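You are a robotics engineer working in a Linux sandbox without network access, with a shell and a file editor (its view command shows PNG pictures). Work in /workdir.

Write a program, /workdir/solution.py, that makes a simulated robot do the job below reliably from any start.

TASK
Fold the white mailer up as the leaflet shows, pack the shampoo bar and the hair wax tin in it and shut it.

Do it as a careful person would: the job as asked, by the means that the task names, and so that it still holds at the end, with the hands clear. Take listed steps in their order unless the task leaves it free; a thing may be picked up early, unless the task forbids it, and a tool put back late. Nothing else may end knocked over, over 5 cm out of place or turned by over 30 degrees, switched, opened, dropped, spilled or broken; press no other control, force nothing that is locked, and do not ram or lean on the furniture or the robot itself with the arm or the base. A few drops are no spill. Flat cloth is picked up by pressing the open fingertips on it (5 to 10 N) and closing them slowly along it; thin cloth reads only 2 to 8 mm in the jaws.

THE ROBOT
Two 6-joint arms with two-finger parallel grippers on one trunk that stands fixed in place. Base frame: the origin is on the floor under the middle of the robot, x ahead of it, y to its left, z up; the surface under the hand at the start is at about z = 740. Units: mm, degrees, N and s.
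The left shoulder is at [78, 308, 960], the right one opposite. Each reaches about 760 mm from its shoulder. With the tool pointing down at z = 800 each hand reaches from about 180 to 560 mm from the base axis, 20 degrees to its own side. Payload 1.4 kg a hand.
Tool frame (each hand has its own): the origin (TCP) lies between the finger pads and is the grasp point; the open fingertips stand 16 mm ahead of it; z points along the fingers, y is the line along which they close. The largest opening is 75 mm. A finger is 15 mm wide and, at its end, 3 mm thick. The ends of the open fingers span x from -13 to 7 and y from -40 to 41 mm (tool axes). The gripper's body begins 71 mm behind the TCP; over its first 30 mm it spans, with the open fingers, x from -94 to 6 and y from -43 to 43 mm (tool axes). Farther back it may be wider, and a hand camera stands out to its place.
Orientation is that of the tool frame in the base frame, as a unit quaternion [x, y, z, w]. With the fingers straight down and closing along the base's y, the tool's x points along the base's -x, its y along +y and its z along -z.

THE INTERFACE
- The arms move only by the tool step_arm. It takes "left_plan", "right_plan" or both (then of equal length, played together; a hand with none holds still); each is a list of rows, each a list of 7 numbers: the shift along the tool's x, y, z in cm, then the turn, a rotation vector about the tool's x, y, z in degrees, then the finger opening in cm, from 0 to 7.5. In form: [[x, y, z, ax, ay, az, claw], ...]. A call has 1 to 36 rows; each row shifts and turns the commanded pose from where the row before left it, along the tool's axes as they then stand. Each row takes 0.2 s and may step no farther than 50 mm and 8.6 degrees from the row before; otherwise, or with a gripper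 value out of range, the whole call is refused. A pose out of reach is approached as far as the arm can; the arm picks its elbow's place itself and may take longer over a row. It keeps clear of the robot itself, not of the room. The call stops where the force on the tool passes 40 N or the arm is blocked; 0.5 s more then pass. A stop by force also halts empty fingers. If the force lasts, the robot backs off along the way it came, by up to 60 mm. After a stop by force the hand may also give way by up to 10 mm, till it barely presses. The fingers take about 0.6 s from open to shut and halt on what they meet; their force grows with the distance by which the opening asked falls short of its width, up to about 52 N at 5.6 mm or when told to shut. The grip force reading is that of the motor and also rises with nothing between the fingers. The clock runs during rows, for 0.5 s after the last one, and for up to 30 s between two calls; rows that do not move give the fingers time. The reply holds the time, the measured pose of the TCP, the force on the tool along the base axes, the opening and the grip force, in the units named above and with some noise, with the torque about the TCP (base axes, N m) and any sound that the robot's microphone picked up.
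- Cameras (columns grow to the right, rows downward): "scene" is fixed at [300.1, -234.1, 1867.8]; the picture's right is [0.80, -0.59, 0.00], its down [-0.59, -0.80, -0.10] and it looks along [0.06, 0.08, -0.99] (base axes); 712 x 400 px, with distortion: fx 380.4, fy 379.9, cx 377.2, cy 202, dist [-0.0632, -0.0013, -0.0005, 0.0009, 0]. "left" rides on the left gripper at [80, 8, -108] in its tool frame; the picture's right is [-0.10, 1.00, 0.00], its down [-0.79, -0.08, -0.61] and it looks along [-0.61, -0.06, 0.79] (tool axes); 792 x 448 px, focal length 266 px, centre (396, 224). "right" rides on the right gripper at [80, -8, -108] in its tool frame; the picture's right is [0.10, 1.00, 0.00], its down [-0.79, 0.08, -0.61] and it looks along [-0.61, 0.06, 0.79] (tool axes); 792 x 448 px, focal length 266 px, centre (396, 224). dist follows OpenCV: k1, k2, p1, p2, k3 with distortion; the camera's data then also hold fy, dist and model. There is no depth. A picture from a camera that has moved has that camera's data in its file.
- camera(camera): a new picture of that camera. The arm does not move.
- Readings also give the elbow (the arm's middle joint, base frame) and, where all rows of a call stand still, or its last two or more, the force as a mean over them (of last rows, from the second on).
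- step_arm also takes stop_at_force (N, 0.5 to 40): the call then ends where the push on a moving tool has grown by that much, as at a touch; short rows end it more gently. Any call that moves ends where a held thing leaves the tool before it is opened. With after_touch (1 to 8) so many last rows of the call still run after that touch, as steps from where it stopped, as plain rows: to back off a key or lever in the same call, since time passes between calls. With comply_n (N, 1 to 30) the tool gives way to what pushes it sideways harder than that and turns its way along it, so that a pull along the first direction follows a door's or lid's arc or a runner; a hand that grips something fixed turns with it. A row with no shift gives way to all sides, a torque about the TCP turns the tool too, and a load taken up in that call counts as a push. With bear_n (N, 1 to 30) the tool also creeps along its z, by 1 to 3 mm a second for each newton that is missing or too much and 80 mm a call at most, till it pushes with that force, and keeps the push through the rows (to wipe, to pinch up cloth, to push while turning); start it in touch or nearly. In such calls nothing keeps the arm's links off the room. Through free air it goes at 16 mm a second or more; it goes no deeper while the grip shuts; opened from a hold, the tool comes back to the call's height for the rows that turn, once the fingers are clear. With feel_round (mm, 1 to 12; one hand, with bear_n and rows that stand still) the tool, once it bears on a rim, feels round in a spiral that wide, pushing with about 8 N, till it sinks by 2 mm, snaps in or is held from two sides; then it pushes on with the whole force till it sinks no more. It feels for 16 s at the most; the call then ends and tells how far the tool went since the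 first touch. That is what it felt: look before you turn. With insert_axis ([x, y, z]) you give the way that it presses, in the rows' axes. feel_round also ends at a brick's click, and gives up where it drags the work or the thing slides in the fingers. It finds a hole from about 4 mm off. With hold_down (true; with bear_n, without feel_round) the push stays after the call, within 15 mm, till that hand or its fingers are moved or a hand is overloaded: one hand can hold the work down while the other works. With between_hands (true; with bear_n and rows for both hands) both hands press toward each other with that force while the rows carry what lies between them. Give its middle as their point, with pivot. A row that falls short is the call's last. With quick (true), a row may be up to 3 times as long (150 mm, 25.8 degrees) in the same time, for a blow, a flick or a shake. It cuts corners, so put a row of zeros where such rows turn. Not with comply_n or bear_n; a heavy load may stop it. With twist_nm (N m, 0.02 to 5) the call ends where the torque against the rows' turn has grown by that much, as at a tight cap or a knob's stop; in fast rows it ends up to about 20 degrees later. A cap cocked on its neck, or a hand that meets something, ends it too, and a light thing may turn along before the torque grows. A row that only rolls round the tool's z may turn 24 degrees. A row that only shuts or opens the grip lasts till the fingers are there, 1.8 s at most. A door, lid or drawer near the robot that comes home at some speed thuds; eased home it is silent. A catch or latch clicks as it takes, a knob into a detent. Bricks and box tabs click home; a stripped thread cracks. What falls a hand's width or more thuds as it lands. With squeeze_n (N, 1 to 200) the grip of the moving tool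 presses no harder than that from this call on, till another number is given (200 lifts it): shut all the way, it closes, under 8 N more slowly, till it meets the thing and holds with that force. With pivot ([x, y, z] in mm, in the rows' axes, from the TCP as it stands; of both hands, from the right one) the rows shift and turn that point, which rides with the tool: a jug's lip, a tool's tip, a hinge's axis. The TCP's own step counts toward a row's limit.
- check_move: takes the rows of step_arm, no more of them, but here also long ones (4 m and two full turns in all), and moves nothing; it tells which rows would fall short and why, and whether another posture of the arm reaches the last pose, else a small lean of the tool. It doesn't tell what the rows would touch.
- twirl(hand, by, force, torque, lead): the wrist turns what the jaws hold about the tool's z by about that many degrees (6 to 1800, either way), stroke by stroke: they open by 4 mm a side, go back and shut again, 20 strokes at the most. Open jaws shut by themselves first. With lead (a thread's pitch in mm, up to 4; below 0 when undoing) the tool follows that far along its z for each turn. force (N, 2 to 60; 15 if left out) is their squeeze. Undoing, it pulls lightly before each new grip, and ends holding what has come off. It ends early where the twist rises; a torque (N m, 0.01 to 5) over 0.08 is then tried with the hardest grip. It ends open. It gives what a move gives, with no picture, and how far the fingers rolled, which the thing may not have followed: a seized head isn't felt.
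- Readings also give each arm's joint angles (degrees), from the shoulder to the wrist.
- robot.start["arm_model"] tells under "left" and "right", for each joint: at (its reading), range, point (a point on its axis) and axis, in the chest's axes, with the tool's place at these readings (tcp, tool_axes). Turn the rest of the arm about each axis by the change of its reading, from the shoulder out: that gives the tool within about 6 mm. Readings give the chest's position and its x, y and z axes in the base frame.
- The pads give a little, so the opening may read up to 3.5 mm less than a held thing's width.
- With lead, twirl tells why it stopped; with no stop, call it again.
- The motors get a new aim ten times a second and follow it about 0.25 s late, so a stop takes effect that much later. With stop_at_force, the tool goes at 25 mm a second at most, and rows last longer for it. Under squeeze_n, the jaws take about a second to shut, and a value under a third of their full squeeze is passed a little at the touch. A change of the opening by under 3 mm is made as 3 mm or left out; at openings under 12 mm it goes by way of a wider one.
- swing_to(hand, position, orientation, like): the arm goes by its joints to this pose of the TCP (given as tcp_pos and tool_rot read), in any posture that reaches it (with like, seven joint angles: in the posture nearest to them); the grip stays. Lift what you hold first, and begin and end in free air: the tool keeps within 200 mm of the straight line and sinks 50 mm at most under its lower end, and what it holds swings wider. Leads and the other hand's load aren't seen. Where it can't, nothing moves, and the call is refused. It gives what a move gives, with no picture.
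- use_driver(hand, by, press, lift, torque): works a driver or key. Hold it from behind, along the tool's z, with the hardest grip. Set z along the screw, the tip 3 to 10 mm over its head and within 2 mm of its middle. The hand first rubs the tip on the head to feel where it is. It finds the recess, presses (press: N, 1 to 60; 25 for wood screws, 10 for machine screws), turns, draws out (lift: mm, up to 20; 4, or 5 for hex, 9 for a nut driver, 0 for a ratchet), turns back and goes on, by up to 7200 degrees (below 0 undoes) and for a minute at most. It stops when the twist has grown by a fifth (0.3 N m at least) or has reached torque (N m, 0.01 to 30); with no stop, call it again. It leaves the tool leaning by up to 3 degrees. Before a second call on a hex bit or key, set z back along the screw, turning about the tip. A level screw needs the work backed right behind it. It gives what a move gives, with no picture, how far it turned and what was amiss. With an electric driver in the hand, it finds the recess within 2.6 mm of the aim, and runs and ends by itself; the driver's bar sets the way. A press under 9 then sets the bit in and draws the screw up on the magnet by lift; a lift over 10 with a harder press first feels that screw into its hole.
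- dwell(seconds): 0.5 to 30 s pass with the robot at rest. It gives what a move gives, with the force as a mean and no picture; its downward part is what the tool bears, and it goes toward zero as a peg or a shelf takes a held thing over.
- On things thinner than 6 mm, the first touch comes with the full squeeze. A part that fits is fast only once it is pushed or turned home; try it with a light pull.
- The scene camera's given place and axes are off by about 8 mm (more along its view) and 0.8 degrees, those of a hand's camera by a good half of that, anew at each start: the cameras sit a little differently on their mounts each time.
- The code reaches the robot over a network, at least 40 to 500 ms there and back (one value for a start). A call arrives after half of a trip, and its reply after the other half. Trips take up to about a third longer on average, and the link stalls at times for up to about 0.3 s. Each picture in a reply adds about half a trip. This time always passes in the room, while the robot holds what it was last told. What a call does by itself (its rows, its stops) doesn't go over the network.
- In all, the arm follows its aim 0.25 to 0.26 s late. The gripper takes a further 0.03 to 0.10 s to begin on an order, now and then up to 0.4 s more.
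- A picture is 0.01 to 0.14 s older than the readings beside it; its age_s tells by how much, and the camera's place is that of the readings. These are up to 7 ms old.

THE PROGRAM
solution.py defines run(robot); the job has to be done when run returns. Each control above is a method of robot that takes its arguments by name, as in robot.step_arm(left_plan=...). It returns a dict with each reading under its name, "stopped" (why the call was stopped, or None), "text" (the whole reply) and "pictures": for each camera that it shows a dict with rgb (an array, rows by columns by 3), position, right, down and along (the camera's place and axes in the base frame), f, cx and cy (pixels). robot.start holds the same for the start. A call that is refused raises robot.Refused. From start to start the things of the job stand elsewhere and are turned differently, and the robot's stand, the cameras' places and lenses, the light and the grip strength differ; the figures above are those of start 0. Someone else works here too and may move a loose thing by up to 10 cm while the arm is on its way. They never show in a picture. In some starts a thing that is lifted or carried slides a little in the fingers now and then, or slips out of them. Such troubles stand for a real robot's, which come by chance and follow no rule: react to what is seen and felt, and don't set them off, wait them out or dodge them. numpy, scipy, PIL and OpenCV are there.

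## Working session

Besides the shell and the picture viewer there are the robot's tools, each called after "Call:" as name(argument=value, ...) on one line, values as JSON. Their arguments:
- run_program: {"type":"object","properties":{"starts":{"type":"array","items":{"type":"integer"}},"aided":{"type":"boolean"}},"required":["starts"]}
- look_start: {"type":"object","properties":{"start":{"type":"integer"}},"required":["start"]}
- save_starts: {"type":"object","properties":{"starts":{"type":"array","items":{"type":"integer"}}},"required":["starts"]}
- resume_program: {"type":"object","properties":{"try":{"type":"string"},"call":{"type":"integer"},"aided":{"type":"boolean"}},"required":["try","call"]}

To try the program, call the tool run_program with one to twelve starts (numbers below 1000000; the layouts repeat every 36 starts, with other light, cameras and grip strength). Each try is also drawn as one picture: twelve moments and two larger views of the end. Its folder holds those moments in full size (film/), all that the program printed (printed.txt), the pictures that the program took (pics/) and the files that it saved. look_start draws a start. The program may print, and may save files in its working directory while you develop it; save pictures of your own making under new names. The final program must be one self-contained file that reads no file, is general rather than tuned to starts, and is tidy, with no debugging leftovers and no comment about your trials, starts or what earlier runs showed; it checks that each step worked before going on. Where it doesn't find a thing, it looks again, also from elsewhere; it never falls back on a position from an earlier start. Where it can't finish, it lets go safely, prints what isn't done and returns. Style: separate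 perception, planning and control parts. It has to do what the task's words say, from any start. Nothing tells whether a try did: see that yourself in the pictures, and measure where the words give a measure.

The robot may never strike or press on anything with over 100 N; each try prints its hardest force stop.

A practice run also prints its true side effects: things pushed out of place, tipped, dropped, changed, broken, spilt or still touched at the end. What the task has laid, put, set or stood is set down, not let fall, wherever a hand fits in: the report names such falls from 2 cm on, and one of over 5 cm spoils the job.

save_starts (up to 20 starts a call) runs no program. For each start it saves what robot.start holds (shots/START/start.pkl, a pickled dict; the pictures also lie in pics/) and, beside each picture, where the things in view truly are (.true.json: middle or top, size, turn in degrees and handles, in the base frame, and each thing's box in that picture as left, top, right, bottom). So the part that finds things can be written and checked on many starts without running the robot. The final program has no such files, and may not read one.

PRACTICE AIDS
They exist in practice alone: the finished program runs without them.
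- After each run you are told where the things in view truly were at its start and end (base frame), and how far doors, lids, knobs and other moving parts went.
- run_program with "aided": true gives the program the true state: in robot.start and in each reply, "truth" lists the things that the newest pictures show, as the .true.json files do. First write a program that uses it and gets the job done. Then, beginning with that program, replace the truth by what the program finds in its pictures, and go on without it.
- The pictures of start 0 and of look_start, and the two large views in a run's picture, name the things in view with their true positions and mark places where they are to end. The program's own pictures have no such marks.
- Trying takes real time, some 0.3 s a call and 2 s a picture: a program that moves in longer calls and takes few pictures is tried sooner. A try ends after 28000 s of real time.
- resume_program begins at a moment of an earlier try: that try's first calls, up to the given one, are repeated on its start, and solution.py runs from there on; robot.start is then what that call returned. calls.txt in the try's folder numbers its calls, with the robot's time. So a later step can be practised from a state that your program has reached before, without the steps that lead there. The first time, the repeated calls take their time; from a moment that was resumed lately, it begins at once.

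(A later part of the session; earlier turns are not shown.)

View /workdir/tmp/a.png

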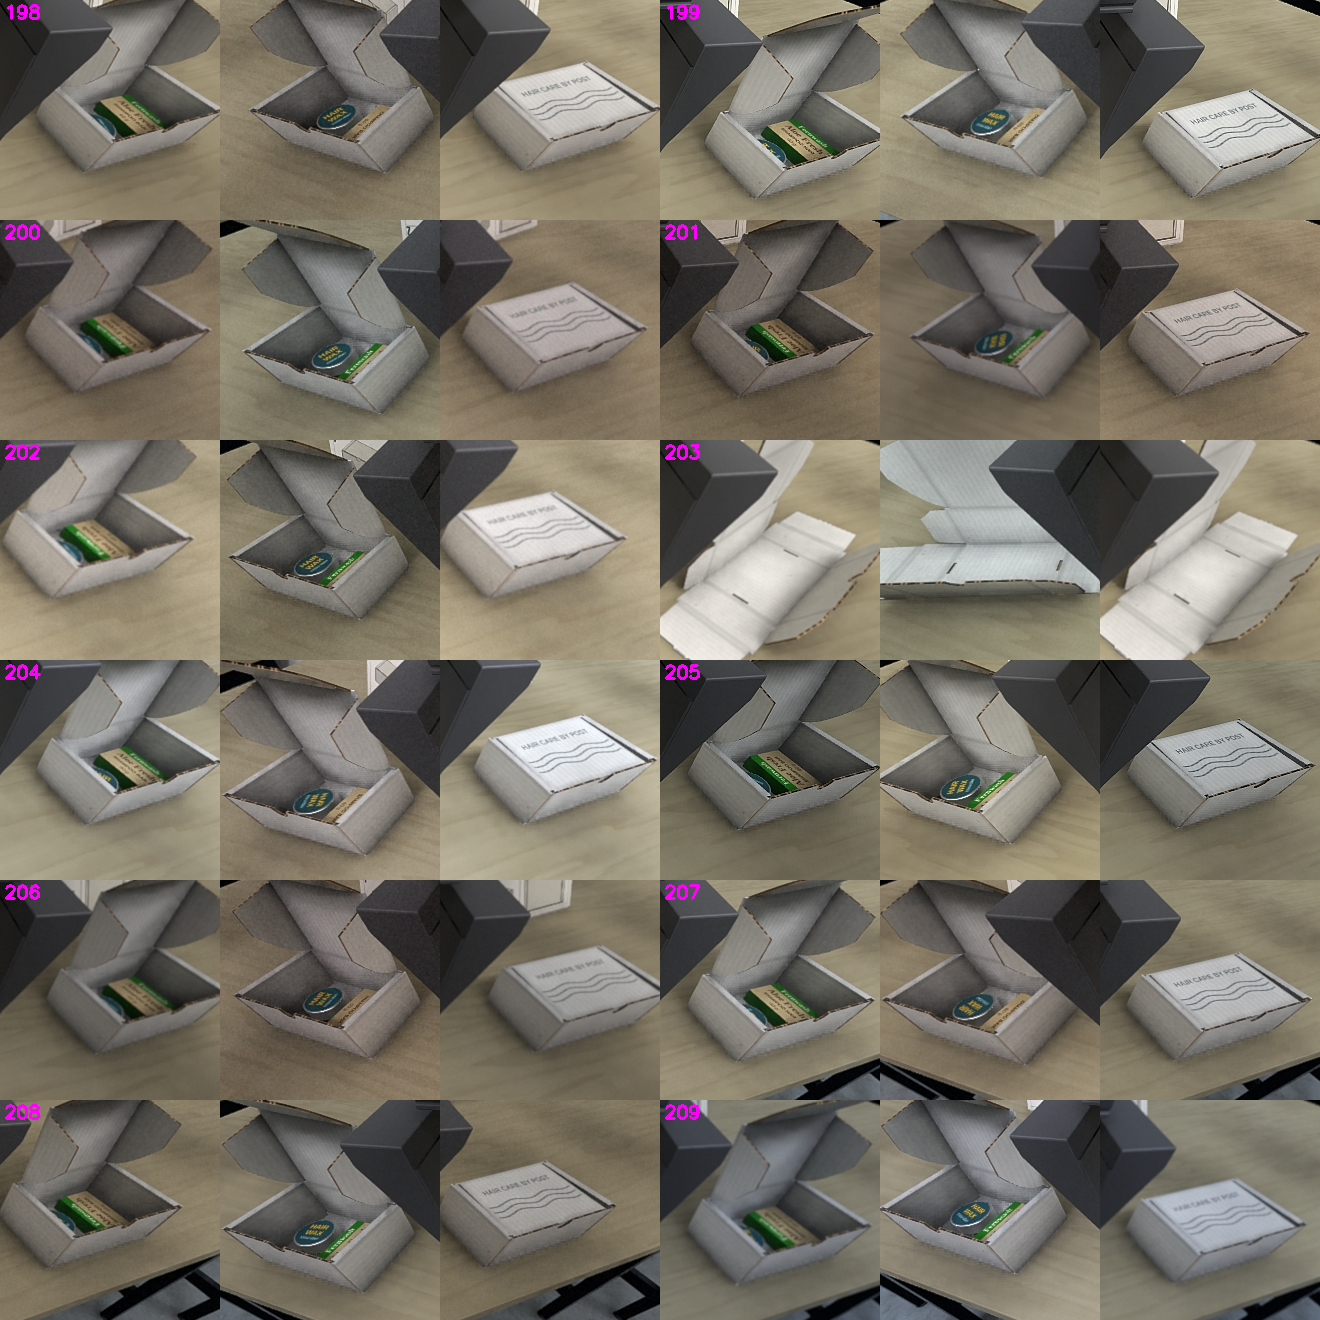

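```bash
cd /workdir && cat dev/d_control.py
```

```text
# ---------------------------------------------------------------- control

class Arm:
    """One arm's command, and what has been learnt about how its soft, sticky joints follow it."""
    STIFFNESS = 1000 * np.array([80, 80, 80, 11, 11.5, 10])
    CENTRE = np.array([350.0, 0.0, 800.0])
    FRICTION, SAG = slice(6, 12), slice(12, 18)
    SAG_SIGMA = np.radians(0.15)

    def __init__(self, chain):
        self.chain = chain
        self.x = np.r_[np.zeros(6), np.radians([0.25] * 6), np.zeros(6)]
        self.P = np.diag(np.r_[np.zeros(6), np.radians([0.07] * 6), [self.SAG_SIGMA] * 6] ** 2)
        self.command = self.q = self.way = self.aim = None

    def start_over(self, reading, aim):
        """Takes the place where the hand stands as its command, which is then known only roughly."""
        self.command, self.q, self.way, self.aim = reading.pose, reading.q, np.zeros(6), aim
        self.doubt(reading)

    def doubt(self, reading, shift=0.0):
        """Allows for the command being off by a little of each joint's angle, and by a shift (mm)."""
        spread = np.linalg.inv(self.lever(reading.pose)) @ self.chain.jacobian(reading.q) * np.radians(0.45)
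        self.P[:6, :6] += spread @ spread.T + np.diag([shift] * 3 + [shift / 400] * 3) ** 2

    def lever(self, pose):
        """How a small shift and turn about CENTRE moves a pose."""
        A = np.eye(6)
        A[:3, 3:] = np.cross(np.eye(3), pose[:3, 3] - self.CENTRE).T
        return A

    def command_for(self, pose, q, way, load):
        """What to ask of the joints so that they come to a pose, moving the given way and under a load."""
        lead = way * self.x[self.FRICTION] - self.x[self.SAG] + self.chain.jacobian(q).T @ load / self.STIFFNESS
        return self.chain.forward(q + lead) @ inv(self.chain.forward(q)) @ pose

    def advance(self, aim, command, q, way):
        keep = np.exp(-np.degrees(np.abs(q - self.q).max()) / 40)
        self.x[self.SAG] *= keep
        self.P[self.SAG] *= keep
        self.P[:, self.SAG] *= keep
        self.P[self.SAG, self.SAG] += (1 - keep ** 2) * self.SAG_SIGMA ** 2 * np.eye(6)
        self.aim, self.command, self.q, self.way = aim, command, q, way

    def learn(self, reading, in_the_open=False):
        """Learns from where the free hand has come to rest. Near the work, a large error means that it touches."""
        J = self.chain.jacobian(reading.q)
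        H = np.hstack([self.lever(reading.pose), -J * self.way, J])
        off = np.r_[reading.pose[:3, 3] - self.command[:3, 3], logr(reading.pose[:3, :3] @ self.command[:3, :3].T)]
        residual = off - H @ self.x
        noise = np.radians(0.08 + 0.15 * (1 - np.abs(self.way)))
        S = H @ self.P @ H.T + (J * noise ** 2) @ J.T + np.diag([0.02] * 3 + [1e-6] * 3)
        if residual @ np.linalg.solve(S, residual) > 60:
            if in_the_open:
                self.doubt(reading, np.linalg.norm(residual[:3]) + 400 * np.linalg.norm(residual[3:]))
                self.learn(reading)
            return
        gain = self.P @ H.T @ np.linalg.inv(S)
        self.x += gain @ residual
        self.P -= gain @ H @ self.P
        R = rotv(self.x[3:6])
        self.command = hom(R, self.x[:3] + self.CENTRE - R @ self.CENTRE) @ self.command
        self.x[:6] = 0


class Rig:
    """The arms and cameras, moved and read in true poses."""

    def __init__(self, robot):
        self.robot = robot
        self.chains = {h: Chain(robot.start, h) for h in HANDS}
        self.belief = Belief(self.chains)
        self.arms = {h: Arm(self.chains[h]) for h in HANDS}
        self.clicked, self.tints = False, {}
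        self.last_views = {camera: deque(maxlen=3) for camera in CAMERAS}
        self.take(robot.start)
        for hand in HANDS:
            self.arms[hand].start_over(self.readings[hand], Aim(self.tool(hand), self.readings[hand].opening))

    def take(self, reply):
        self.readings = {h: Reading(reply, h) for h in HANDS}
        self.clicked |= 'heard: click' in reply.get('text', '')

    def tool(self, hand):
        """Where the hand is."""
        return self.belief.tool(hand, self.readings[hand].pose, self.readings[hand].q)

    def aim(self, hand):
        return self.arms[hand].aim

    def look(self, camera):
        view = View(camera, self.robot.camera(camera=camera)['pictures'][camera], self.readings)
        if camera not in self.tints:
            self.tints[camera] = view.wood_tint()
        view.balance(self.tints[camera])
        if camera in HANDS:
            self.belief.wander(camera)
        self.last_views[camera].append(view)
        return view

    def wait(self, seconds):
        self.take(self.robot.dwell(seconds=seconds))

    def next_row(self, hand, last, aim):
        """The row that leads on to an aim, and the state after it: aim, command, joint angles, their way."""
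        _, command, q, way = last
        pose, q_new, _ = self.belief.reading_for(hand, aim.pose, q)
        way = np.clip(way + np.degrees(q_new - q) / 0.1, -1, 1)
        D = inv(command) @ self.arms[hand].command_for(pose, q_new, way, aim.load)
        spin = logr(D[:3, :3])
        spin *= min(1, np.radians(8.5) / (np.linalg.norm(spin) + 1e-12))
        shift = D[:3, 3] * min(1, 49 / (np.linalg.norm(D[:3, 3]) + 1e-12))
        row = [float(v) for v in (*shift / 10, *np.degrees(spin), np.clip(aim.opening, 0, 75) / 10)]
        return row, (aim, command @ hom(rotv(spin), shift), q_new, way)

    def rows(self, paths, step, swing):
        """Cuts paths of equal length into short steps: for each hand a list of rows with the states after them."""
        rows = {h: [(None, (a.aim, a.command, a.q, a.way))] for h, a in self.arms.items() if h in paths}
        for goals in zip(*paths.values()):
            legs = {h: (rows[h][-1][1][0], goal) for h, goal in zip(paths, goals)}
            n = 1
            for begin, goal in legs.values():
                far, turned = apart(begin.pose, goal.pose)
                n = max(n, far / step, turned / swing, np.abs(goal.load - begin.load)[:3].max() / 1.5)
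            n = int(np.ceil(n))
            for h, (begin, goal) in legs.items():
                for i in range(n):
                    rows[h].append(self.next_row(h, rows[h][-1][1], begin.toward(goal, (i + 1) / n)))
        return {h: r[1:] for h, r in rows.items()}

    def send(self, rows, options):
        """One call to the arms; returns the number of rows that ran, why it was stopped, and how far it fell short."""
        try:
            reply = self.robot.step_arm(**{h + '_plan': [row for row, _ in r] for h, r in rows.items()}, **options)
        except self.robot.Refused as refusal:
            raise Trouble(f'a move was refused: {refusal}') from refusal
        self.take(reply)
        stopped = reply['stopped']
        shortfalls = re.findall(r'(left|right) hand out of reach.*?row (\d+).*?short by ([\d.]+) mm', reply['text'])
        ends = [row for _, row, _ in shortfalls] + re.findall(r'row (\d+)', stopped or '')
        done = min(len(next(iter(rows.values()))), *map(int, ends), 36)
        short = {h: float(mm) for h, _, mm in shortfalls}
        for hand, r in rows.items():
            arm, (aim, command, q, way) = self.arms[hand], r[done - 1][1]
            if hand in short:
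                before = r[done - 2][1][1] if done > 1 else arm.command
                command = blend(command, before, min(1, short[hand] / (apart(command, before)[0] + 1e-6)))
                arm.doubt(self.readings[hand], short[hand] / 2)
            arm.advance(aim, command, q, way)
        if stopped:
            for hand, arm in self.arms.items():
                arm.start_over(self.readings[hand], Aim(self.tool(hand), arm.aim.opening))
        return done, stopped, max(short.values(), default=0)

    def play(self, paths, step=20.0, swing=6.0, rest=0, free=False, carrying=False, **options):
        """Takes the hands through lists of aims of equal length. Free hands learn from where they come to rest.
        While a hand holds the work down, the move is taken up again after one stop."""
        rows = self.rows(paths, step, swing)
        if free:
            options['squeeze_n'] = 30
        for r in rows.values():
            r += [([0.0] * 6 + r[-1][0][6:], r[-1][1])] * (rest + free)
        resting = {h: arm.aim for h, arm in self.arms.items() if h not in paths}
        patience = int(any(arm.aim.load.any() for arm in self.arms.values()))
        while len(next(iter(rows.values()))):
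            done, stopped, short = self.send({h: r[:36] for h, r in rows.items()}, options)
            if short > 12:
                raise Trouble('a pose was out of reach')
            patience -= bool(stopped) and 'held thing left' not in stopped
            if stopped and (carrying or patience < 0):
                raise Trouble(stopped)
            if stopped:
                for hand, aim in resting.items():
                    self.move(hand, aim)
            rows = {h: r[done - bool(stopped):] for h, r in rows.items()}
            if stopped or short:
                rows = self.rows({h: [state[0] for _, state in r] for h, r in rows.items()}, step, swing)
        if free:
            for hand in paths:
                self.arms[hand].learn(self.readings[hand], apply(self.tool(hand), TIP)[2] > TABLE + 170)

    def move(self, hand, *aims, **options):
        self.play({hand: aims}, **options)

    def travel(self, **paths):
        """Moves free hands at a good pace."""
        self.play(paths, step=40, swing=8, free=True)

    def place(self, hand, *aims, within=1.0, **options):
        """Moves a free hand, and corrects it till its fingertips are that near (mm) to the last aim."""
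        self.move(hand, *aims, free=True, **options)
        for _ in range(3):
            if np.linalg.norm(apply(self.tool(hand), TIP) - apply(aims[-1].pose, TIP)) < within:
                break
            self.arms[hand].q = self.readings[hand].q
            self.move(hand, aims[-1], free=True)

    def compliance(self, hand):
        """How far (mm) the fingertips give for each newton, as a matrix."""
        J = self.chains[hand].jacobian(self.arms[hand].q)
        J = J[:3] + np.cross(J[3:].T, self.aim(hand).pose[:3, :3] @ TIP).T
        return (J / Arm.STIFFNESS) @ J.T


class Bench:
    """Handling of the mailer, in its own frame."""

    def __init__(self, rig):
        self.rig, self.belief = rig, rig.belief

    def frame(self):
        return self.belief.frame()

    def angle(self, panel):
        return self.belief.angles()[panel]

    def axis(self, direction):
        """The level axis of the mailer that is nearest to a direction of the base frame."""
        local = self.frame()[:3, :3].T @ direction
        return max((X, -X, Y, -Y), key=lambda a: a @ local)

    def aim(self, hand):
        return self.rig.aim(hand).within(inv(self.frame()))

    def tip(self, hand, tip=TIP):
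        return apply(inv(self.frame()) @ self.rig.tool(hand), tip)

    def move(self, hand, *aims, **options):
        self.rig.move(hand, *[a.within(self.frame()) for a in aims], **options)

    def place(self, hand, *aims, **options):
        self.rig.place(hand, *[a.within(self.frame()) for a in aims], **options)

    def park(self, *hands, at=(330, 340, 180)):
        """Takes open hands to their own sides, where their cameras overlook the table."""
        points = {h: np.array(at) * [1, SIDE[h], 1] + TABLE * UP for h in hands}
        self.rig.travel(**{h: [from_above(self.rig.chains[h], points[h], 75, 10, 0, SIDE[h] * 20)] for h in hands})

    def withdraw(self):
        """Takes the load off both hands, opens them a little and brings them away from the work."""
        for hand in HANDS:
            here = Aim(self.rig.tool(hand), self.rig.readings[hand].opening)
            opened = here.opened(min(here.opening + 16, 75))
            away = opened.backed(60)
            high = from_above(self.rig.chains[hand], [*away.pose[:2, 3], TABLE + 245], opened.opening, 12)
            near_work = np.linalg.norm(self.tip(hand)[:2]) < 280
            way_out = [away, away.toward(high, 0.3).shifted(40 * UP), high] if near_work else [opened.shifted(30 * UP)]
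            for aim in (here, opened, *way_out):
                with contextlib.suppress(Trouble):
                    self.rig.move(hand, aim, rest=1)
            for height in (255, 180)[not near_work:]:
                with contextlib.suppress(Trouble):
                    self.park(hand, at=(330, 340, height))

    def glance(self, *cameras, slid=1.5, **bent):
        """Updates the mailer's pose and creases from new pictures; 'bent' gives the likely angles of fresh folds."""
        views = [self.rig.look(camera) for camera in cameras]
        prior = self.belief.loosen(slid, slid / 2, slid / 1.5).expect(6, **bent).copy()
        fit = self.belief.see(views)
        for panel in bent:
            if fit.of(panel).denies(0.55):
                fit = self.belief.take_best(views, prior.otherwise_bent(panel))
                prior.expect(4, **{panel: self.angle(panel)})
        held = any(self.rig.aim(hand).load.any() for hand in HANDS)
        if fit.denies(0.4, 80) if held else fit.denies(0.55):
            views = views if 'scene' in cameras else [self.rig.look('scene'), *views]
            fit = self.belief.take_best(views, prior.elsewhere(), 0.8)
            if not fit.confirms(0.65):
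                self.belief.x, self.belief.P = prior.x, prior.P
                raise Trouble('the mailer does not look as it should')
        return fit

    def choose(self, *shapes):
        """Looks with all cameras, and goes by that of several sets of crease angles which fits best."""
        views = [self.rig.look(camera) for camera in CAMERAS]
        self.belief.take_best(views, [self.belief.copy().loosen(2, 1, 1).expect(6, **shape) for shape in shapes])

    def approach(self, hand, *aims, within=1.0, **options):
        """Brings a hand to where it is to begin, looks from there and sets it right."""
        self.move(hand, *aims, step=30, free=True, **options)
        for _ in range(3):
            before = self.frame() @ aims[-1].pose
            self.glance(hand)
            if apart(before, self.frame() @ aims[-1].pose)[0] < 12:
                return self.place(hand, aims[-1], within=within)
            self.move(hand, self.aim(hand).backed(40), aims[-1].backed(40), aims[-1], free=True)
        raise Trouble('the mailer keeps moving')

    def hold(self, hand, R, point, *via, force=20.0):
        """Presses the shut fingers on the floor panel."""
        touch = tip_at(R, [*point, CARD])
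        self.approach(hand, *via, touch.shifted(12 * UP), within=1.5)
        self.move(hand, touch.pushing(-3 * UP), touch.pushing(-force * UP), step=4)

    def let_go(self, hand, *via):
        eased = self.aim(hand).backed(0)
        self.move(hand, eased, eased.shifted(12 * UP), step=6)
        self.move(hand, *via, free=True)

    def release(self, hand, back=45, up=40):
        """Lets go of a panel that is between the fingers."""
        eased = self.aim(hand).backed(0)
        self.move(hand, eased, eased.opened(30), rest=2)
        self.move(hand, eased.opened(30).backed(back), eased.opened(30).backed(back).shifted(up * UP), free=True)

    def bend(self, hand, stroke, first, peak, moment, first_moment=0.0):
        """Pushes a panel round till the fingertip tells that it is at the peak; returns that angle and the moment."""
        self.move(hand, *stroke.aims(first, peak, first_moment, moment), step=8)
        for _ in range(6):
            angle = stroke.angle_at(self.tip(hand), peak)
            if angle > peak - 1.5 or moment > 15 * stroke.radius:
                break
            push = self.frame()[:3, :3] @ panel_axes(stroke.panel, stroke.state(peak))[1]
            force = 0.8 * np.radians(peak - angle) * stroke.radius / (push @ self.rig.compliance(hand) @ push)
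            moment += np.clip(force, 0.5, 2.5) * stroke.radius
            self.move(hand, stroke.aim(peak, moment))
        return stroke.angle_at(self.tip(hand), peak), moment

    def follow(self, hand, *aims, most=4.0):
        """Goes from aim to aim against something that yields, adding the force that it takes to keep up."""
        R, extra = self.frame()[:3, :3], np.zeros(3)
        for aim in aims:
            for _ in range(3):
                self.move(hand, Aim(aim.pose, aim.opening, aim.load + aim.pushing(extra).load), step=6, rest=1)
                behind = apply(aim.pose, TIP) - self.tip(hand)
                extra = extra + 0.7 * R.T @ np.linalg.solve(self.rig.compliance(hand) + 0.5 * np.eye(3), R @ behind)
                extra *= min(1, most / (np.linalg.norm(extra) + 1e-9))
                if np.linalg.norm(behind[1:]) < 3.5:
                    break

    def drag(self, goal, near_edge, force=6.0):
        """Slides the flat blank some way toward a goal under one fingertip of each hand."""
        rig = self.rig
        frames, tracks = plan_drag(rig.chains, self.frame(), goal, near_edge)
        aims = {h: [from_above(rig.chains[h], point) for point in tracks[h]] for h in HANDS}
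        rig.travel(**{h: [aims[h][0].shifted(70 * UP)] for h in HANDS})
        self.glance(*HANDS, slid=0.3)
        if apart(frames[0], self.frame())[0] > 10:
            return
        rig.play({h: [aims[h][0].shifted(10 * UP)] for h in HANDS}, free=True)
        rig.play({h: [aims[h][0].pushing(-2 * UP), aims[h][0].pushing(-force * UP)] for h in HANDS}, step=4)
        held = [apply(inv(self.frame()) @ rig.tool(h), TIP) for h in HANDS]
        ways = {h: [unit(way) for way in np.gradient(tracks[h], axis=0)] for h in HANDS}
        rig.play({h: [aim.pushing(force * (0.6 * way - UP)) for aim, way in zip(aims[h], ways[h])] for h in HANDS},
                 step=10, swing=4, rest=1)
        tips = [apply(rig.tool(h), TIP) for h in HANDS]
        pose, local = (hom(frame(UP, a - b), (a + b) / 2) for a, b in (tips, held))
        self.belief.move_box(pose @ inv(local), 8, 4)
        here = {h: Aim(rig.tool(h), 0) for h in HANDS}
        rig.play({h: [here[h].shifted(3 * UP), here[h].shifted(20 * UP), here[h].shifted(80 * UP)] for h in HANDS}, free=True)
        self.glance(*CAMERAS)
```

```bash
cd /workdir && sed -n 1,380p dev/e_job.py
```

```text
# ---------------------------------------------------------------- the job

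class Job(Bench):
    """The steps of the job. Each goes by what is seen of the mailer, so it can be begun again."""
    LOOKOUTS = [(330, 340, 180), (380, 230, 260), (400, 470, 260)]

    def __init__(self, rig):
        super().__init__(rig)
        self.near_edge = self.leaflet = None
        self.things = {}

    # ---- getting to know the table

    def look_out(self):
        """Takes both hands to one lookout after another."""
        for place in self.LOOKOUTS:
            self.park(*HANDS, at=place)
            yield

    def find_blank(self):
        for _ in self.look_out():
            views = [self.rig.look(camera) for camera in CAMERAS]
            found = {view: TableMap(Sight(view, self.belief)).find_blank() for view in views}
            views.sort(key=found.get, reverse=True)
            guess = self.belief.copy().move_box(level_pose(*found[views[0]][1:]), 30, 5)
            if guess.see(views, 3).confirms(0.75):
                self.belief.x, self.belief.P = guess.x, guess.P
                return
        raise Trouble('the mailer was not found')

    def calibrate(self, *outlooks):
        """Learns the errors of each arm from pictures of the flat blank."""
        for hand in HANDS:
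            for outlook in outlooks:
                middle = apply(self.frame(), BLANK_MIDDLE / 2)
                self.rig.travel(**{hand: [overlook(self.rig.chains[hand], hand, middle, *outlook)]})
                self.glance(hand, slid=0)
            self.belief.see_fingertips(self.rig.last_views[hand])
            self.park(hand)

    def survey(self):
        self.find_blank()
        self.calibrate((60, 150, 0, 0, -35), (30, 100, 15, 0, 35))
        self.near_edge, self.leaflet = free_table(TableMap(Sight(self.rig.look('scene'), self.belief)), self.frame())
        self.things = dict(zip(HANDS, sorted((BAR, TIN), key=lambda thing: -self.locate(thing)[1])))

    # ---- handling the things

    def sight(self, thing, *cameras, ground=TABLE):
        """x, y and yaw of a thing, or None. The cameras look in turn till one has a good view of it."""
        score, place = 0.45, None
        for camera in cameras:
            fit, where = thing.find(Sight(self.rig.look(camera), self.belief), ground)
            if fit > score:
                score, place = fit, np.array(where)
            if score > 0.66:
                break
        return place

    def locate(self, thing):
        hand = next((h for h in HANDS if self.things.get(h) is thing), 'left')
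        for _ in self.look_out():
            if (place := self.sight(thing, hand, 'scene', OTHER[hand])) is not None:
                return place
        raise Trouble(f'the {thing.name} was not found')

    def is_holding(self, hand):
        return self.rig.aim(hand).opening == 0 and abs(self.rig.readings[hand].opening - Thing.WIDTH + 1.5) < 4.5

    def carry(self, hand, *aims, **options):
        self.rig.move(hand, *[aim.opened(0) for aim in aims], carrying=True, **options)
        if not self.is_holding(hand):
            raise Trouble('the thing is not between the fingers')

    def pick(self, hand, place, leans):
        """Takes up the hand's thing; returns the grip's lean and tilt, or None where the arm can't do it so."""
        rig, thing = self.rig, self.things[hand]
        rig.travel(**{hand: [overlook(rig.chains[hand], hand, place, 50, 120)]})
        if (seen := self.sight(thing, hand, 'scene')) is not None:
            place = seen
        for _ in range(4):
            if not (plan := plan_grip(rig.chains[hand], hand, thing, place, leans)):
                return None
            rig.travel(**{hand: [grip_at(place, *plan).backed(55)]})
            before, place = place, self.sight(thing, hand)
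            if place is None:
                raise Trouble(f'the {thing.name} is no longer where it was')
            turned = (place[2] - before[2] + 90) % 180 - 90
            if np.linalg.norm((place - before)[:2]) < 15 and abs(turned) < 12:
                break
        else:
            raise Trouble(f'the {thing.name} keeps moving')
        grip = grip_at(place, plan[0] + turned, *plan[1:])
        rig.place(hand, grip.backed(30), within=2)
        rig.move(hand, grip, step=10, free=True)
        rig.move(hand, grip.opened(0), squeeze_n=12, rest=6)
        self.carry(hand, grip, rest=3)
        self.carry(hand, grip.shifted(18 * UP).pushing(UP), step=8)
        return plan[1:]

    def set_aside(self, hand, lean, tilt=0.0):
        """Sets down what the hand holds, out of the way and where it is easy to take up again."""
        down = aside(hand, lean, tilt)
        self.carry(hand, down.shifted(18 * UP).pushing(UP), step=15)
        self.carry(hand, down, step=5)
        self.rig.move(hand, down, rest=3)
        self.rig.move(hand, down.backed(60), free=True)
        self.park(hand)

    def slide(self, hand, force=6.0):
        """Tows the hand's thing under the shut fingers, from where they can't grip it toward where they can."""
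        rig, thing = self.rig, self.things[hand]
        touch, way = plan_tow(rig.chains[hand], hand, thing, self.locate(thing))
        rig.travel(**{hand: [touch.shifted(70 * UP)]})
        rig.place(hand, touch.shifted(12 * UP), within=2)
        towing = touch.pushing(force * (0.4 * unit(way) - UP))
        rig.move(hand, touch.pushing(-force * UP), towing, towing.shifted(way), step=6, rest=1)
        rig.move(hand, touch.shifted(way + 3 * UP), touch.shifted(way + 70 * UP), free=True)
        self.park(hand)

    def shift(self, hand, place):
        """Brings the hand's thing to its spot at the side, or at least nearer to it."""
        if held := self.pick(hand, place, (-25, -12, 0, 12, 24, 35, 42)):
            self.set_aside(hand, *held)
        else:
            self.slide(hand)

    def make_room(self, hand):
        for _ in range(4):
            place = self.locate(self.things[hand])
            if SIDE[hand] * place[1] > 435:
                return
            self.shift(hand, place)
        raise Trouble(f'the {self.things[hand].name} is still in the way')

    def holds(self, place):
        return (np.abs(apply(inv(self.frame()), [*place[:2], TABLE])[:2]) < [95, 65]).all()

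    def fetch(self, hand, beside):
        """Brings the hand's thing next to the mailer; returns how far toward the back it sits in the fingers."""
        thing = self.things[hand]
        for _ in range(4):
            if not self.pick(hand, self.locate(thing), [35]):
                self.shift(hand, self.locate(thing))
                continue
            self.carry(hand, beside.within(self.frame()), step=15)
            self.glance('scene', OTHER[hand], slid=0.5)
            place = self.sight(thing, hand, ground=TABLE + 21)
            offset = 0.0 if place is None else (apply(inv(self.frame()), [*place[:2], TABLE]) - self.tip(hand))[1]
            if abs(offset) < 14:
                return offset
            self.set_aside(hand, 35)
        raise Trouble(f'the {thing.name} could not be gripped well')

    def pack(self, hand):
        """Lays the hand's thing in the far half of the mailer, clear of where the tuck comes down."""
        thing, s = self.things[hand], SIDE[hand]
        if self.holds(self.locate(thing)):
            return
        level = grip_at((s * 33, 5), 90, 35, ground=CARD).pushing(UP)
        beside = level.shifted([-s * 215, -19, 18])
        down = level.shifted(-0.8 * self.fetch(hand, beside) * Y).within(about(Y, -s * 14, np.array([s * 7, 0, CARD])))
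        over = down.shifted([s * 2, -6, 72])
        path = [beside.shifted(35 * UP), over.shifted([-s * 130, -12, 0]), over.shifted(-12 * Y), over]
        self.carry(hand, *[aim.within(self.frame()) for aim in path], step=15)
        self.carry(hand, *[aim.within(self.frame()) for aim in (down.shifted([s * 2, -4, 40]), down.backed(0))], step=6)
        opened = down.backed(0).opened(61)
        self.move(hand, opened, rest=3)
        way_out = [opened.shifted([s * 2, -12, 30]), *[aim.backed(0).opened(61) for aim in path[2:0:-1]]]
        self.move(hand, *way_out, step=10, free=True)
        self.park(hand)
        self.glance(*CAMERAS)
        place = self.sight(thing, *CAMERAS, ground=TABLE + CARD)
        if place is not None and not self.holds(place):
            raise Trouble(f'the {thing.name} did not stay in the mailer')

    # ---- front and back walls, with the lid to one side of the robot

    def centre_blank(self):
        x = min(max(405, self.near_edge + 95), self.leaflet - 225)
        goal = level_pose(x, 0, 179 if abs(yaw_of(self.frame())) > 90 else 1)
        for _ in range(7):
            far, turned = apart(self.frame(), goal)
            if far < 15 and turned < 4.5:
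                self.park(*HANDS)
                return self.calibrate((90, 55, 25, 20, 45), (70, 55, 25, -20, -45), (50, 60, 0, 0, 0))
            self.drag(goal, self.near_edge)
        raise Trouble('the blank would not slide into place')

    def prise(self, hand, R, push):
        """Lifts the tuck's edge by friction against one finger, so far that the lid keeps a little of the bend."""
        edge = np.array([0, 265.7, -CARD / 2])
        tip = finger_tip(R, 70, Y)
        at = tip_at(R, on_panel('tuck', edge, {}), 70, tip)
        self.approach(hand, at.shifted(14 * Y + 50 * UP), at.shifted(8 * Y + 12 * UP))
        self.move(hand, at.shifted(6 * Y + UP), at.shifted(6 * Y).pushing(-3 * UP, tip),
                  at.pushing(-2 * Y - 3 * UP, tip), at.pushing(-push * Y - 2 * UP, tip), step=3)
        path = []
        for angle in np.linspace(0, 25, 8)[1:]:
            strain = min(angle / 18, 1)
            state = {'back': angle, 'lid': 12 * strain, 'tuck': 4 * strain}
            place = on_panel('tuck', edge, state)
            chord = unit(place - 51.5 * Y)
            aim = tip_at(rotv(0.7 * logr(panel_poses(state)['tuck'][:3, :3])) @ R, place, 70, tip)
            path.append(aim.pushing(-push * chord + 2.0 * strain * unit(UP - chord * chord[2]), tip))
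        self.move(hand, *path, step=6)
        self.move(hand, *path[-2::-1], at.shifted(4 * UP), at.shifted(20 * Y + 20 * UP), step=10)
        self.glance(hand, lid=5)

    def get_under(self, hand, stroke, edge, look=True):
        """Slides the shut fingers under a raised edge."""
        out = np.array([*PANELS[stroke.panel][2], 0.0])
        under = tip_at(stroke.axes(0), [*stroke.point[:2], 1.5])
        before = under.shifted((edge - stroke.point @ out) * out)
        self.move(hand, before.shifted(30 * out + 32 * UP), step=30, rest=2 * look, free=True)
        (self.approach if look else self.place)(hand, before.shifted(14 * out + 6 * UP))
        self.move(hand, before.shifted(8 * out), under, step=4)

    def set_upright(self, hand, stroke, angle, moment):
        """Holds a wall far past upright till it only springs back to upright."""
        for seconds in (7, 12, 20):
            _, moment = self.bend(hand, stroke, angle, 151, moment)
            self.rig.wait(seconds)
            self.move(hand, *stroke.aims(151, 62, moment, 0), step=10)
            self.glance(hand, 'scene', **{stroke.panel: 84})
            angle, moment = 62, min(moment, 300)
            if not 55 < self.angle(stroke.panel) < 81:
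                break
        if self.angle(stroke.panel) < 76:
            raise Trouble(f'the {stroke.panel} wall does not stand')

    def sides(self):
        """The hand on the lid's side, the other hand, and the mailer's axis that points to the robot."""
        hand = 'right' if self.axis(-Y) @ Y > 0 else 'left'
        return hand, OTHER[hand], self.axis(-X)

    def inside_axes(self, near):
        """Tool axes for a hand between the front and back walls; near the robot it has less room to lean."""
        return hand_axes(-near, np.interp(self.frame()[0, 3], [350, 390], [12, 25]), near)

    def raise_back(self):
        pusher, holder, near = self.sides()
        R = hand_axes(Y, 52, near)
        self.hold(holder, R, (0, -25), tip_at(R, [0, -70, 70]), force=22)

        def axes(angle):
            return hand_axes(-Y, np.interp(angle, [30, 75, 110], [46, 55, 48]), near)

        def far(angle):
            """The finger bears on the tuck, and moves in on it as the lid bends."""
            return Stroke('back', 196 - 14 * ramp(angle, 5, 38), 0, axes, {})

        stroke = Stroke('back', 50, 0, axes, {})
        if self.angle('back') < 40:
            for push in (4.5, 5.5, 6.5):
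                if on_panel('tuck', 265 * Y, self.belief.angles())[2] < 9:
                    self.prise(pusher, hand_axes(-Y, 7, near), push)
            self.get_under(pusher, far(0), 265.7)
            self.move(pusher, *[far(angle).aim(angle, 300 * ramp(angle, 2, 20)) for angle in range(6, 109, 6)], step=12)
            self.move(pusher, *far(108).aims(108, 74, 300, 0), step=15)
            self.move(pusher, stroke.aim(74), step=12)
            self.belief.expect(6, lid=8).expect(5, backearL=-5, backearR=-5)
            self.set_upright(pusher, stroke, 74, 130)
        else:
            first = self.angle('back') - 20
            self.approach(pusher, stroke.aim(first).shifted(120 * Y), stroke.aim(first))
            self.set_upright(pusher, stroke, first, 130)
        self.move(pusher, self.aim(pusher).shifted(60 * Y), free=True)
        self.let_go(holder, tip_at(R, [0, -70, 70]))
        self.glance(*CAMERAS)

    def raise_front(self):
        holder, pusher, near = self.sides()
        x = 20 * near[0]
        stroke = Stroke('front', 39, x, lambda angle: hand_axes(Y, np.interp(angle, [90, 130], [48, 57]), near), {})
        way, first = over_lid(near), self.angle('front') - 15
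        if first < 15:
            angles = self.belief.angles()
            R = frame(-panel_axes('tuck', angles)[0] * np.cos(0.4) - near * np.sin(0.4), near)
            grip = tip_at(R, on_panel('tuck', [0, 243, 0], angles), 30)
            self.place(holder, grip.backed(60).shifted(60 * Y), grip.backed(45), grip, within=2)
            self.move(holder, grip.opened(0), squeeze_n=15, rest=4)
            self.approach(pusher, tip_at(stroke.axes(0), [x, -140, 25]), within=3)
            tipped = [grip.opened(0).within(about(-X, a, np.array([0, 53, 0]))) for a in (10, 20, 30)]
            self.move(holder, *tipped, step=10)
            self.belief.move_box(self.frame() @ hom(t=5 * Y), 0, 0)
            self.get_under(pusher, stroke, 112, look=False)
            self.move(holder, *tipped[1::-1], grip.opened(0), step=10)
            self.move(holder, grip, rest=2)
            self.belief.expect(3, back=angles['back'] - 2)
            way[0], first = grip.backed(35), 20
        else:
            self.approach(pusher, stroke.aim(first).shifted(-50 * Y + 30 * UP), stroke.aim(first))
        self.glance(pusher, 'scene', slid=5, front=max(first - 14, self.angle('front')))
        R = turn(X, 5) @ self.inside_axes(near)
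        self.hold(holder, R, (x, 23), *way, tip_at(R, [x, 8, 70]), force=24)
        self.glance(pusher)
        self.move(pusher, *stroke.aims(min(first, 60), 70, 280, 250), step=8)
        self.belief.expect(5, frontearL=-5, frontearR=-5)
        self.set_upright(pusher, stroke, 70, 150)
        self.move(pusher, self.aim(pusher).shifted(-50 * Y + 30 * UP), free=True)
        self.let_go(holder, tip_at(R, [x, 8, 70]), *over_lid(near)[::-1])
        self.park(*HANDS)
        self.glance(*CAMERAS)

    def face_front(self):
        """Takes the front wall between the fingers and slides the mailer round till its front faces the robot."""
        goal = level_pose(min(max(415, self.near_edge + 80), self.leaflet - 185), 0, -90)
        for _ in range(4):
            far, turned = apart(self.frame(), goal)
            if far < 12 and turned < 4:
                return
            hand, angles = 'right' if wrap(yaw_of(self.frame()) + 90) < 0 else 'left', self.belief.angles()
            s = -SIDE[hand]
            R = turn(X, 90 - angles['front']) @ self.inside_axes(s * X)
            grip = tip_at(R, on_panel('front', [s * 20, -90, 0], angles), 30)
            way = over_lid(s * X) if turned > 40 else []
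            self.approach(hand, *way, grip.backed(45).shifted(40 * UP), grip.backed(45), within=3)
            self.place(hand, grip, within=2)
            self.move(hand, grip.opened(0), squeeze_n=25, rest=4)
            now = self.frame()
            held = inv(self.rig.tool(hand)) @ now
            self.rig.move(hand, *[grip.opened(0).within(blend(now, goal, u)) for u in np.linspace(0, 1, 9)[1:]],
                          step=12, swing=5)
            self.belief.move_box(self.rig.tool(hand) @ held, 4, 3)
            self.release(hand, 60, 10)
            self.park(hand)
            self.glance(*CAMERAS, front=angles['front'])
        raise Trouble('the mailer would not turn')

    # ---- side walls, with the front to the robot

    def take_front(self, hand, lean=28):
        """Takes the front wall between the fingers, near the hand's own end of it, and presses it down upright."""
        s = -SIDE[hand]
        upright = tip_at(hand_axes(-s * X, lean, s * X), [s * (65 - 0.75 * lean), -51.5, 33], 30)
        grip = upright.within(about(X, 90 - self.angle('front'), np.array([0, -51.5, CARD / 2])))
        self.approach(hand, grip.backed(40).shifted(30 * UP), grip.backed(40), within=3)
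        self.place(hand, grip, within=2)
        self.move(hand, grip.opened(0), squeeze_n=30, rest=4)
        self.move(hand, upright.opened(0), upright.opened(0).pushing(-22 * UP))
        self.belief.loosen(2.5, 1.2).expect(1.5, front=90)

    def fold_ear(self, hand, ear, out, peak):
        angles = self.belief.angles()
        end = np.sign(PANELS[ear][3][0][1])
        first, last = np.array([(53, -8, 90), (58, -45, 82)] if end > 0 else [(45, -5, 20), (45, 20, 20)])
        stroke = Stroke(ear, 28, end * (51.5 + (9 if end > 0 else 16)),
                        lambda angle: from_side(out, *(first + (last - first) * ramp(angle, 20, 140))), angles)
        begin = min(angles[ear], 50)
        ready = stroke.aim(begin).shifted(-12 * panel_axes(ear, {**angles, ear: begin})[1])
        self.approach(hand, ready.shifted(40 * out + 75 * UP), ready.shifted(20 * out + 5 * UP), within=4)
        self.place(hand, ready, within=2)
        self.move(hand, *stroke.aims(begin, max(begin, 20), 0, 35), *stroke.aims(max(begin, 20), 70, 35, 45), step=8)
        _, moment = self.bend(hand, stroke, 70, peak, 45, 45)
        self.rig.wait(7)
        self.move(hand, *stroke.aims(peak, 100, moment, 0), step=10)
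        away = self.aim(hand).backed(0)
        self.move(hand, away.shifted(25 * out), away.shifted(60 * out + 10 * UP), free=True)
        self.glance(hand, 'scene', **({'back': angles['back'] - 5} if end > 0 else {}), **{ear: 92})

    def nudge_back(self, hand, tag, out):
        """Pushes the back wall upright by the lid's wing."""
        angles = self.belief.angles()

        def at(back):
            point = on_panel('wing' + tag, 100 * out + 148 * Y - 5 * UP, {**angles, 'back': back})
            return tip_at(from_side(out, 53, 0, 90), point)

        first = at(angles['back'] - 8)
        self.move(hand, first.shifted(45 * out), first, at(94), at(80), step=10)
        self.move(hand, at(76), at(76).shifted(60 * out), at(95).shifted(70 * out), free=True)
        self.glance(hand, 'scene', back=84)

    def line_up_ears(self, hand, tag, out):
        """Nearly closes the fingers on both ears of a side, which sets them in line."""
        grip = tip_at(hand_axes(Y, 38, -Y), 80 * out + 12 * Y + 13 * UP)
        wide = grip.shifted(-8 * out).opened(50)
```

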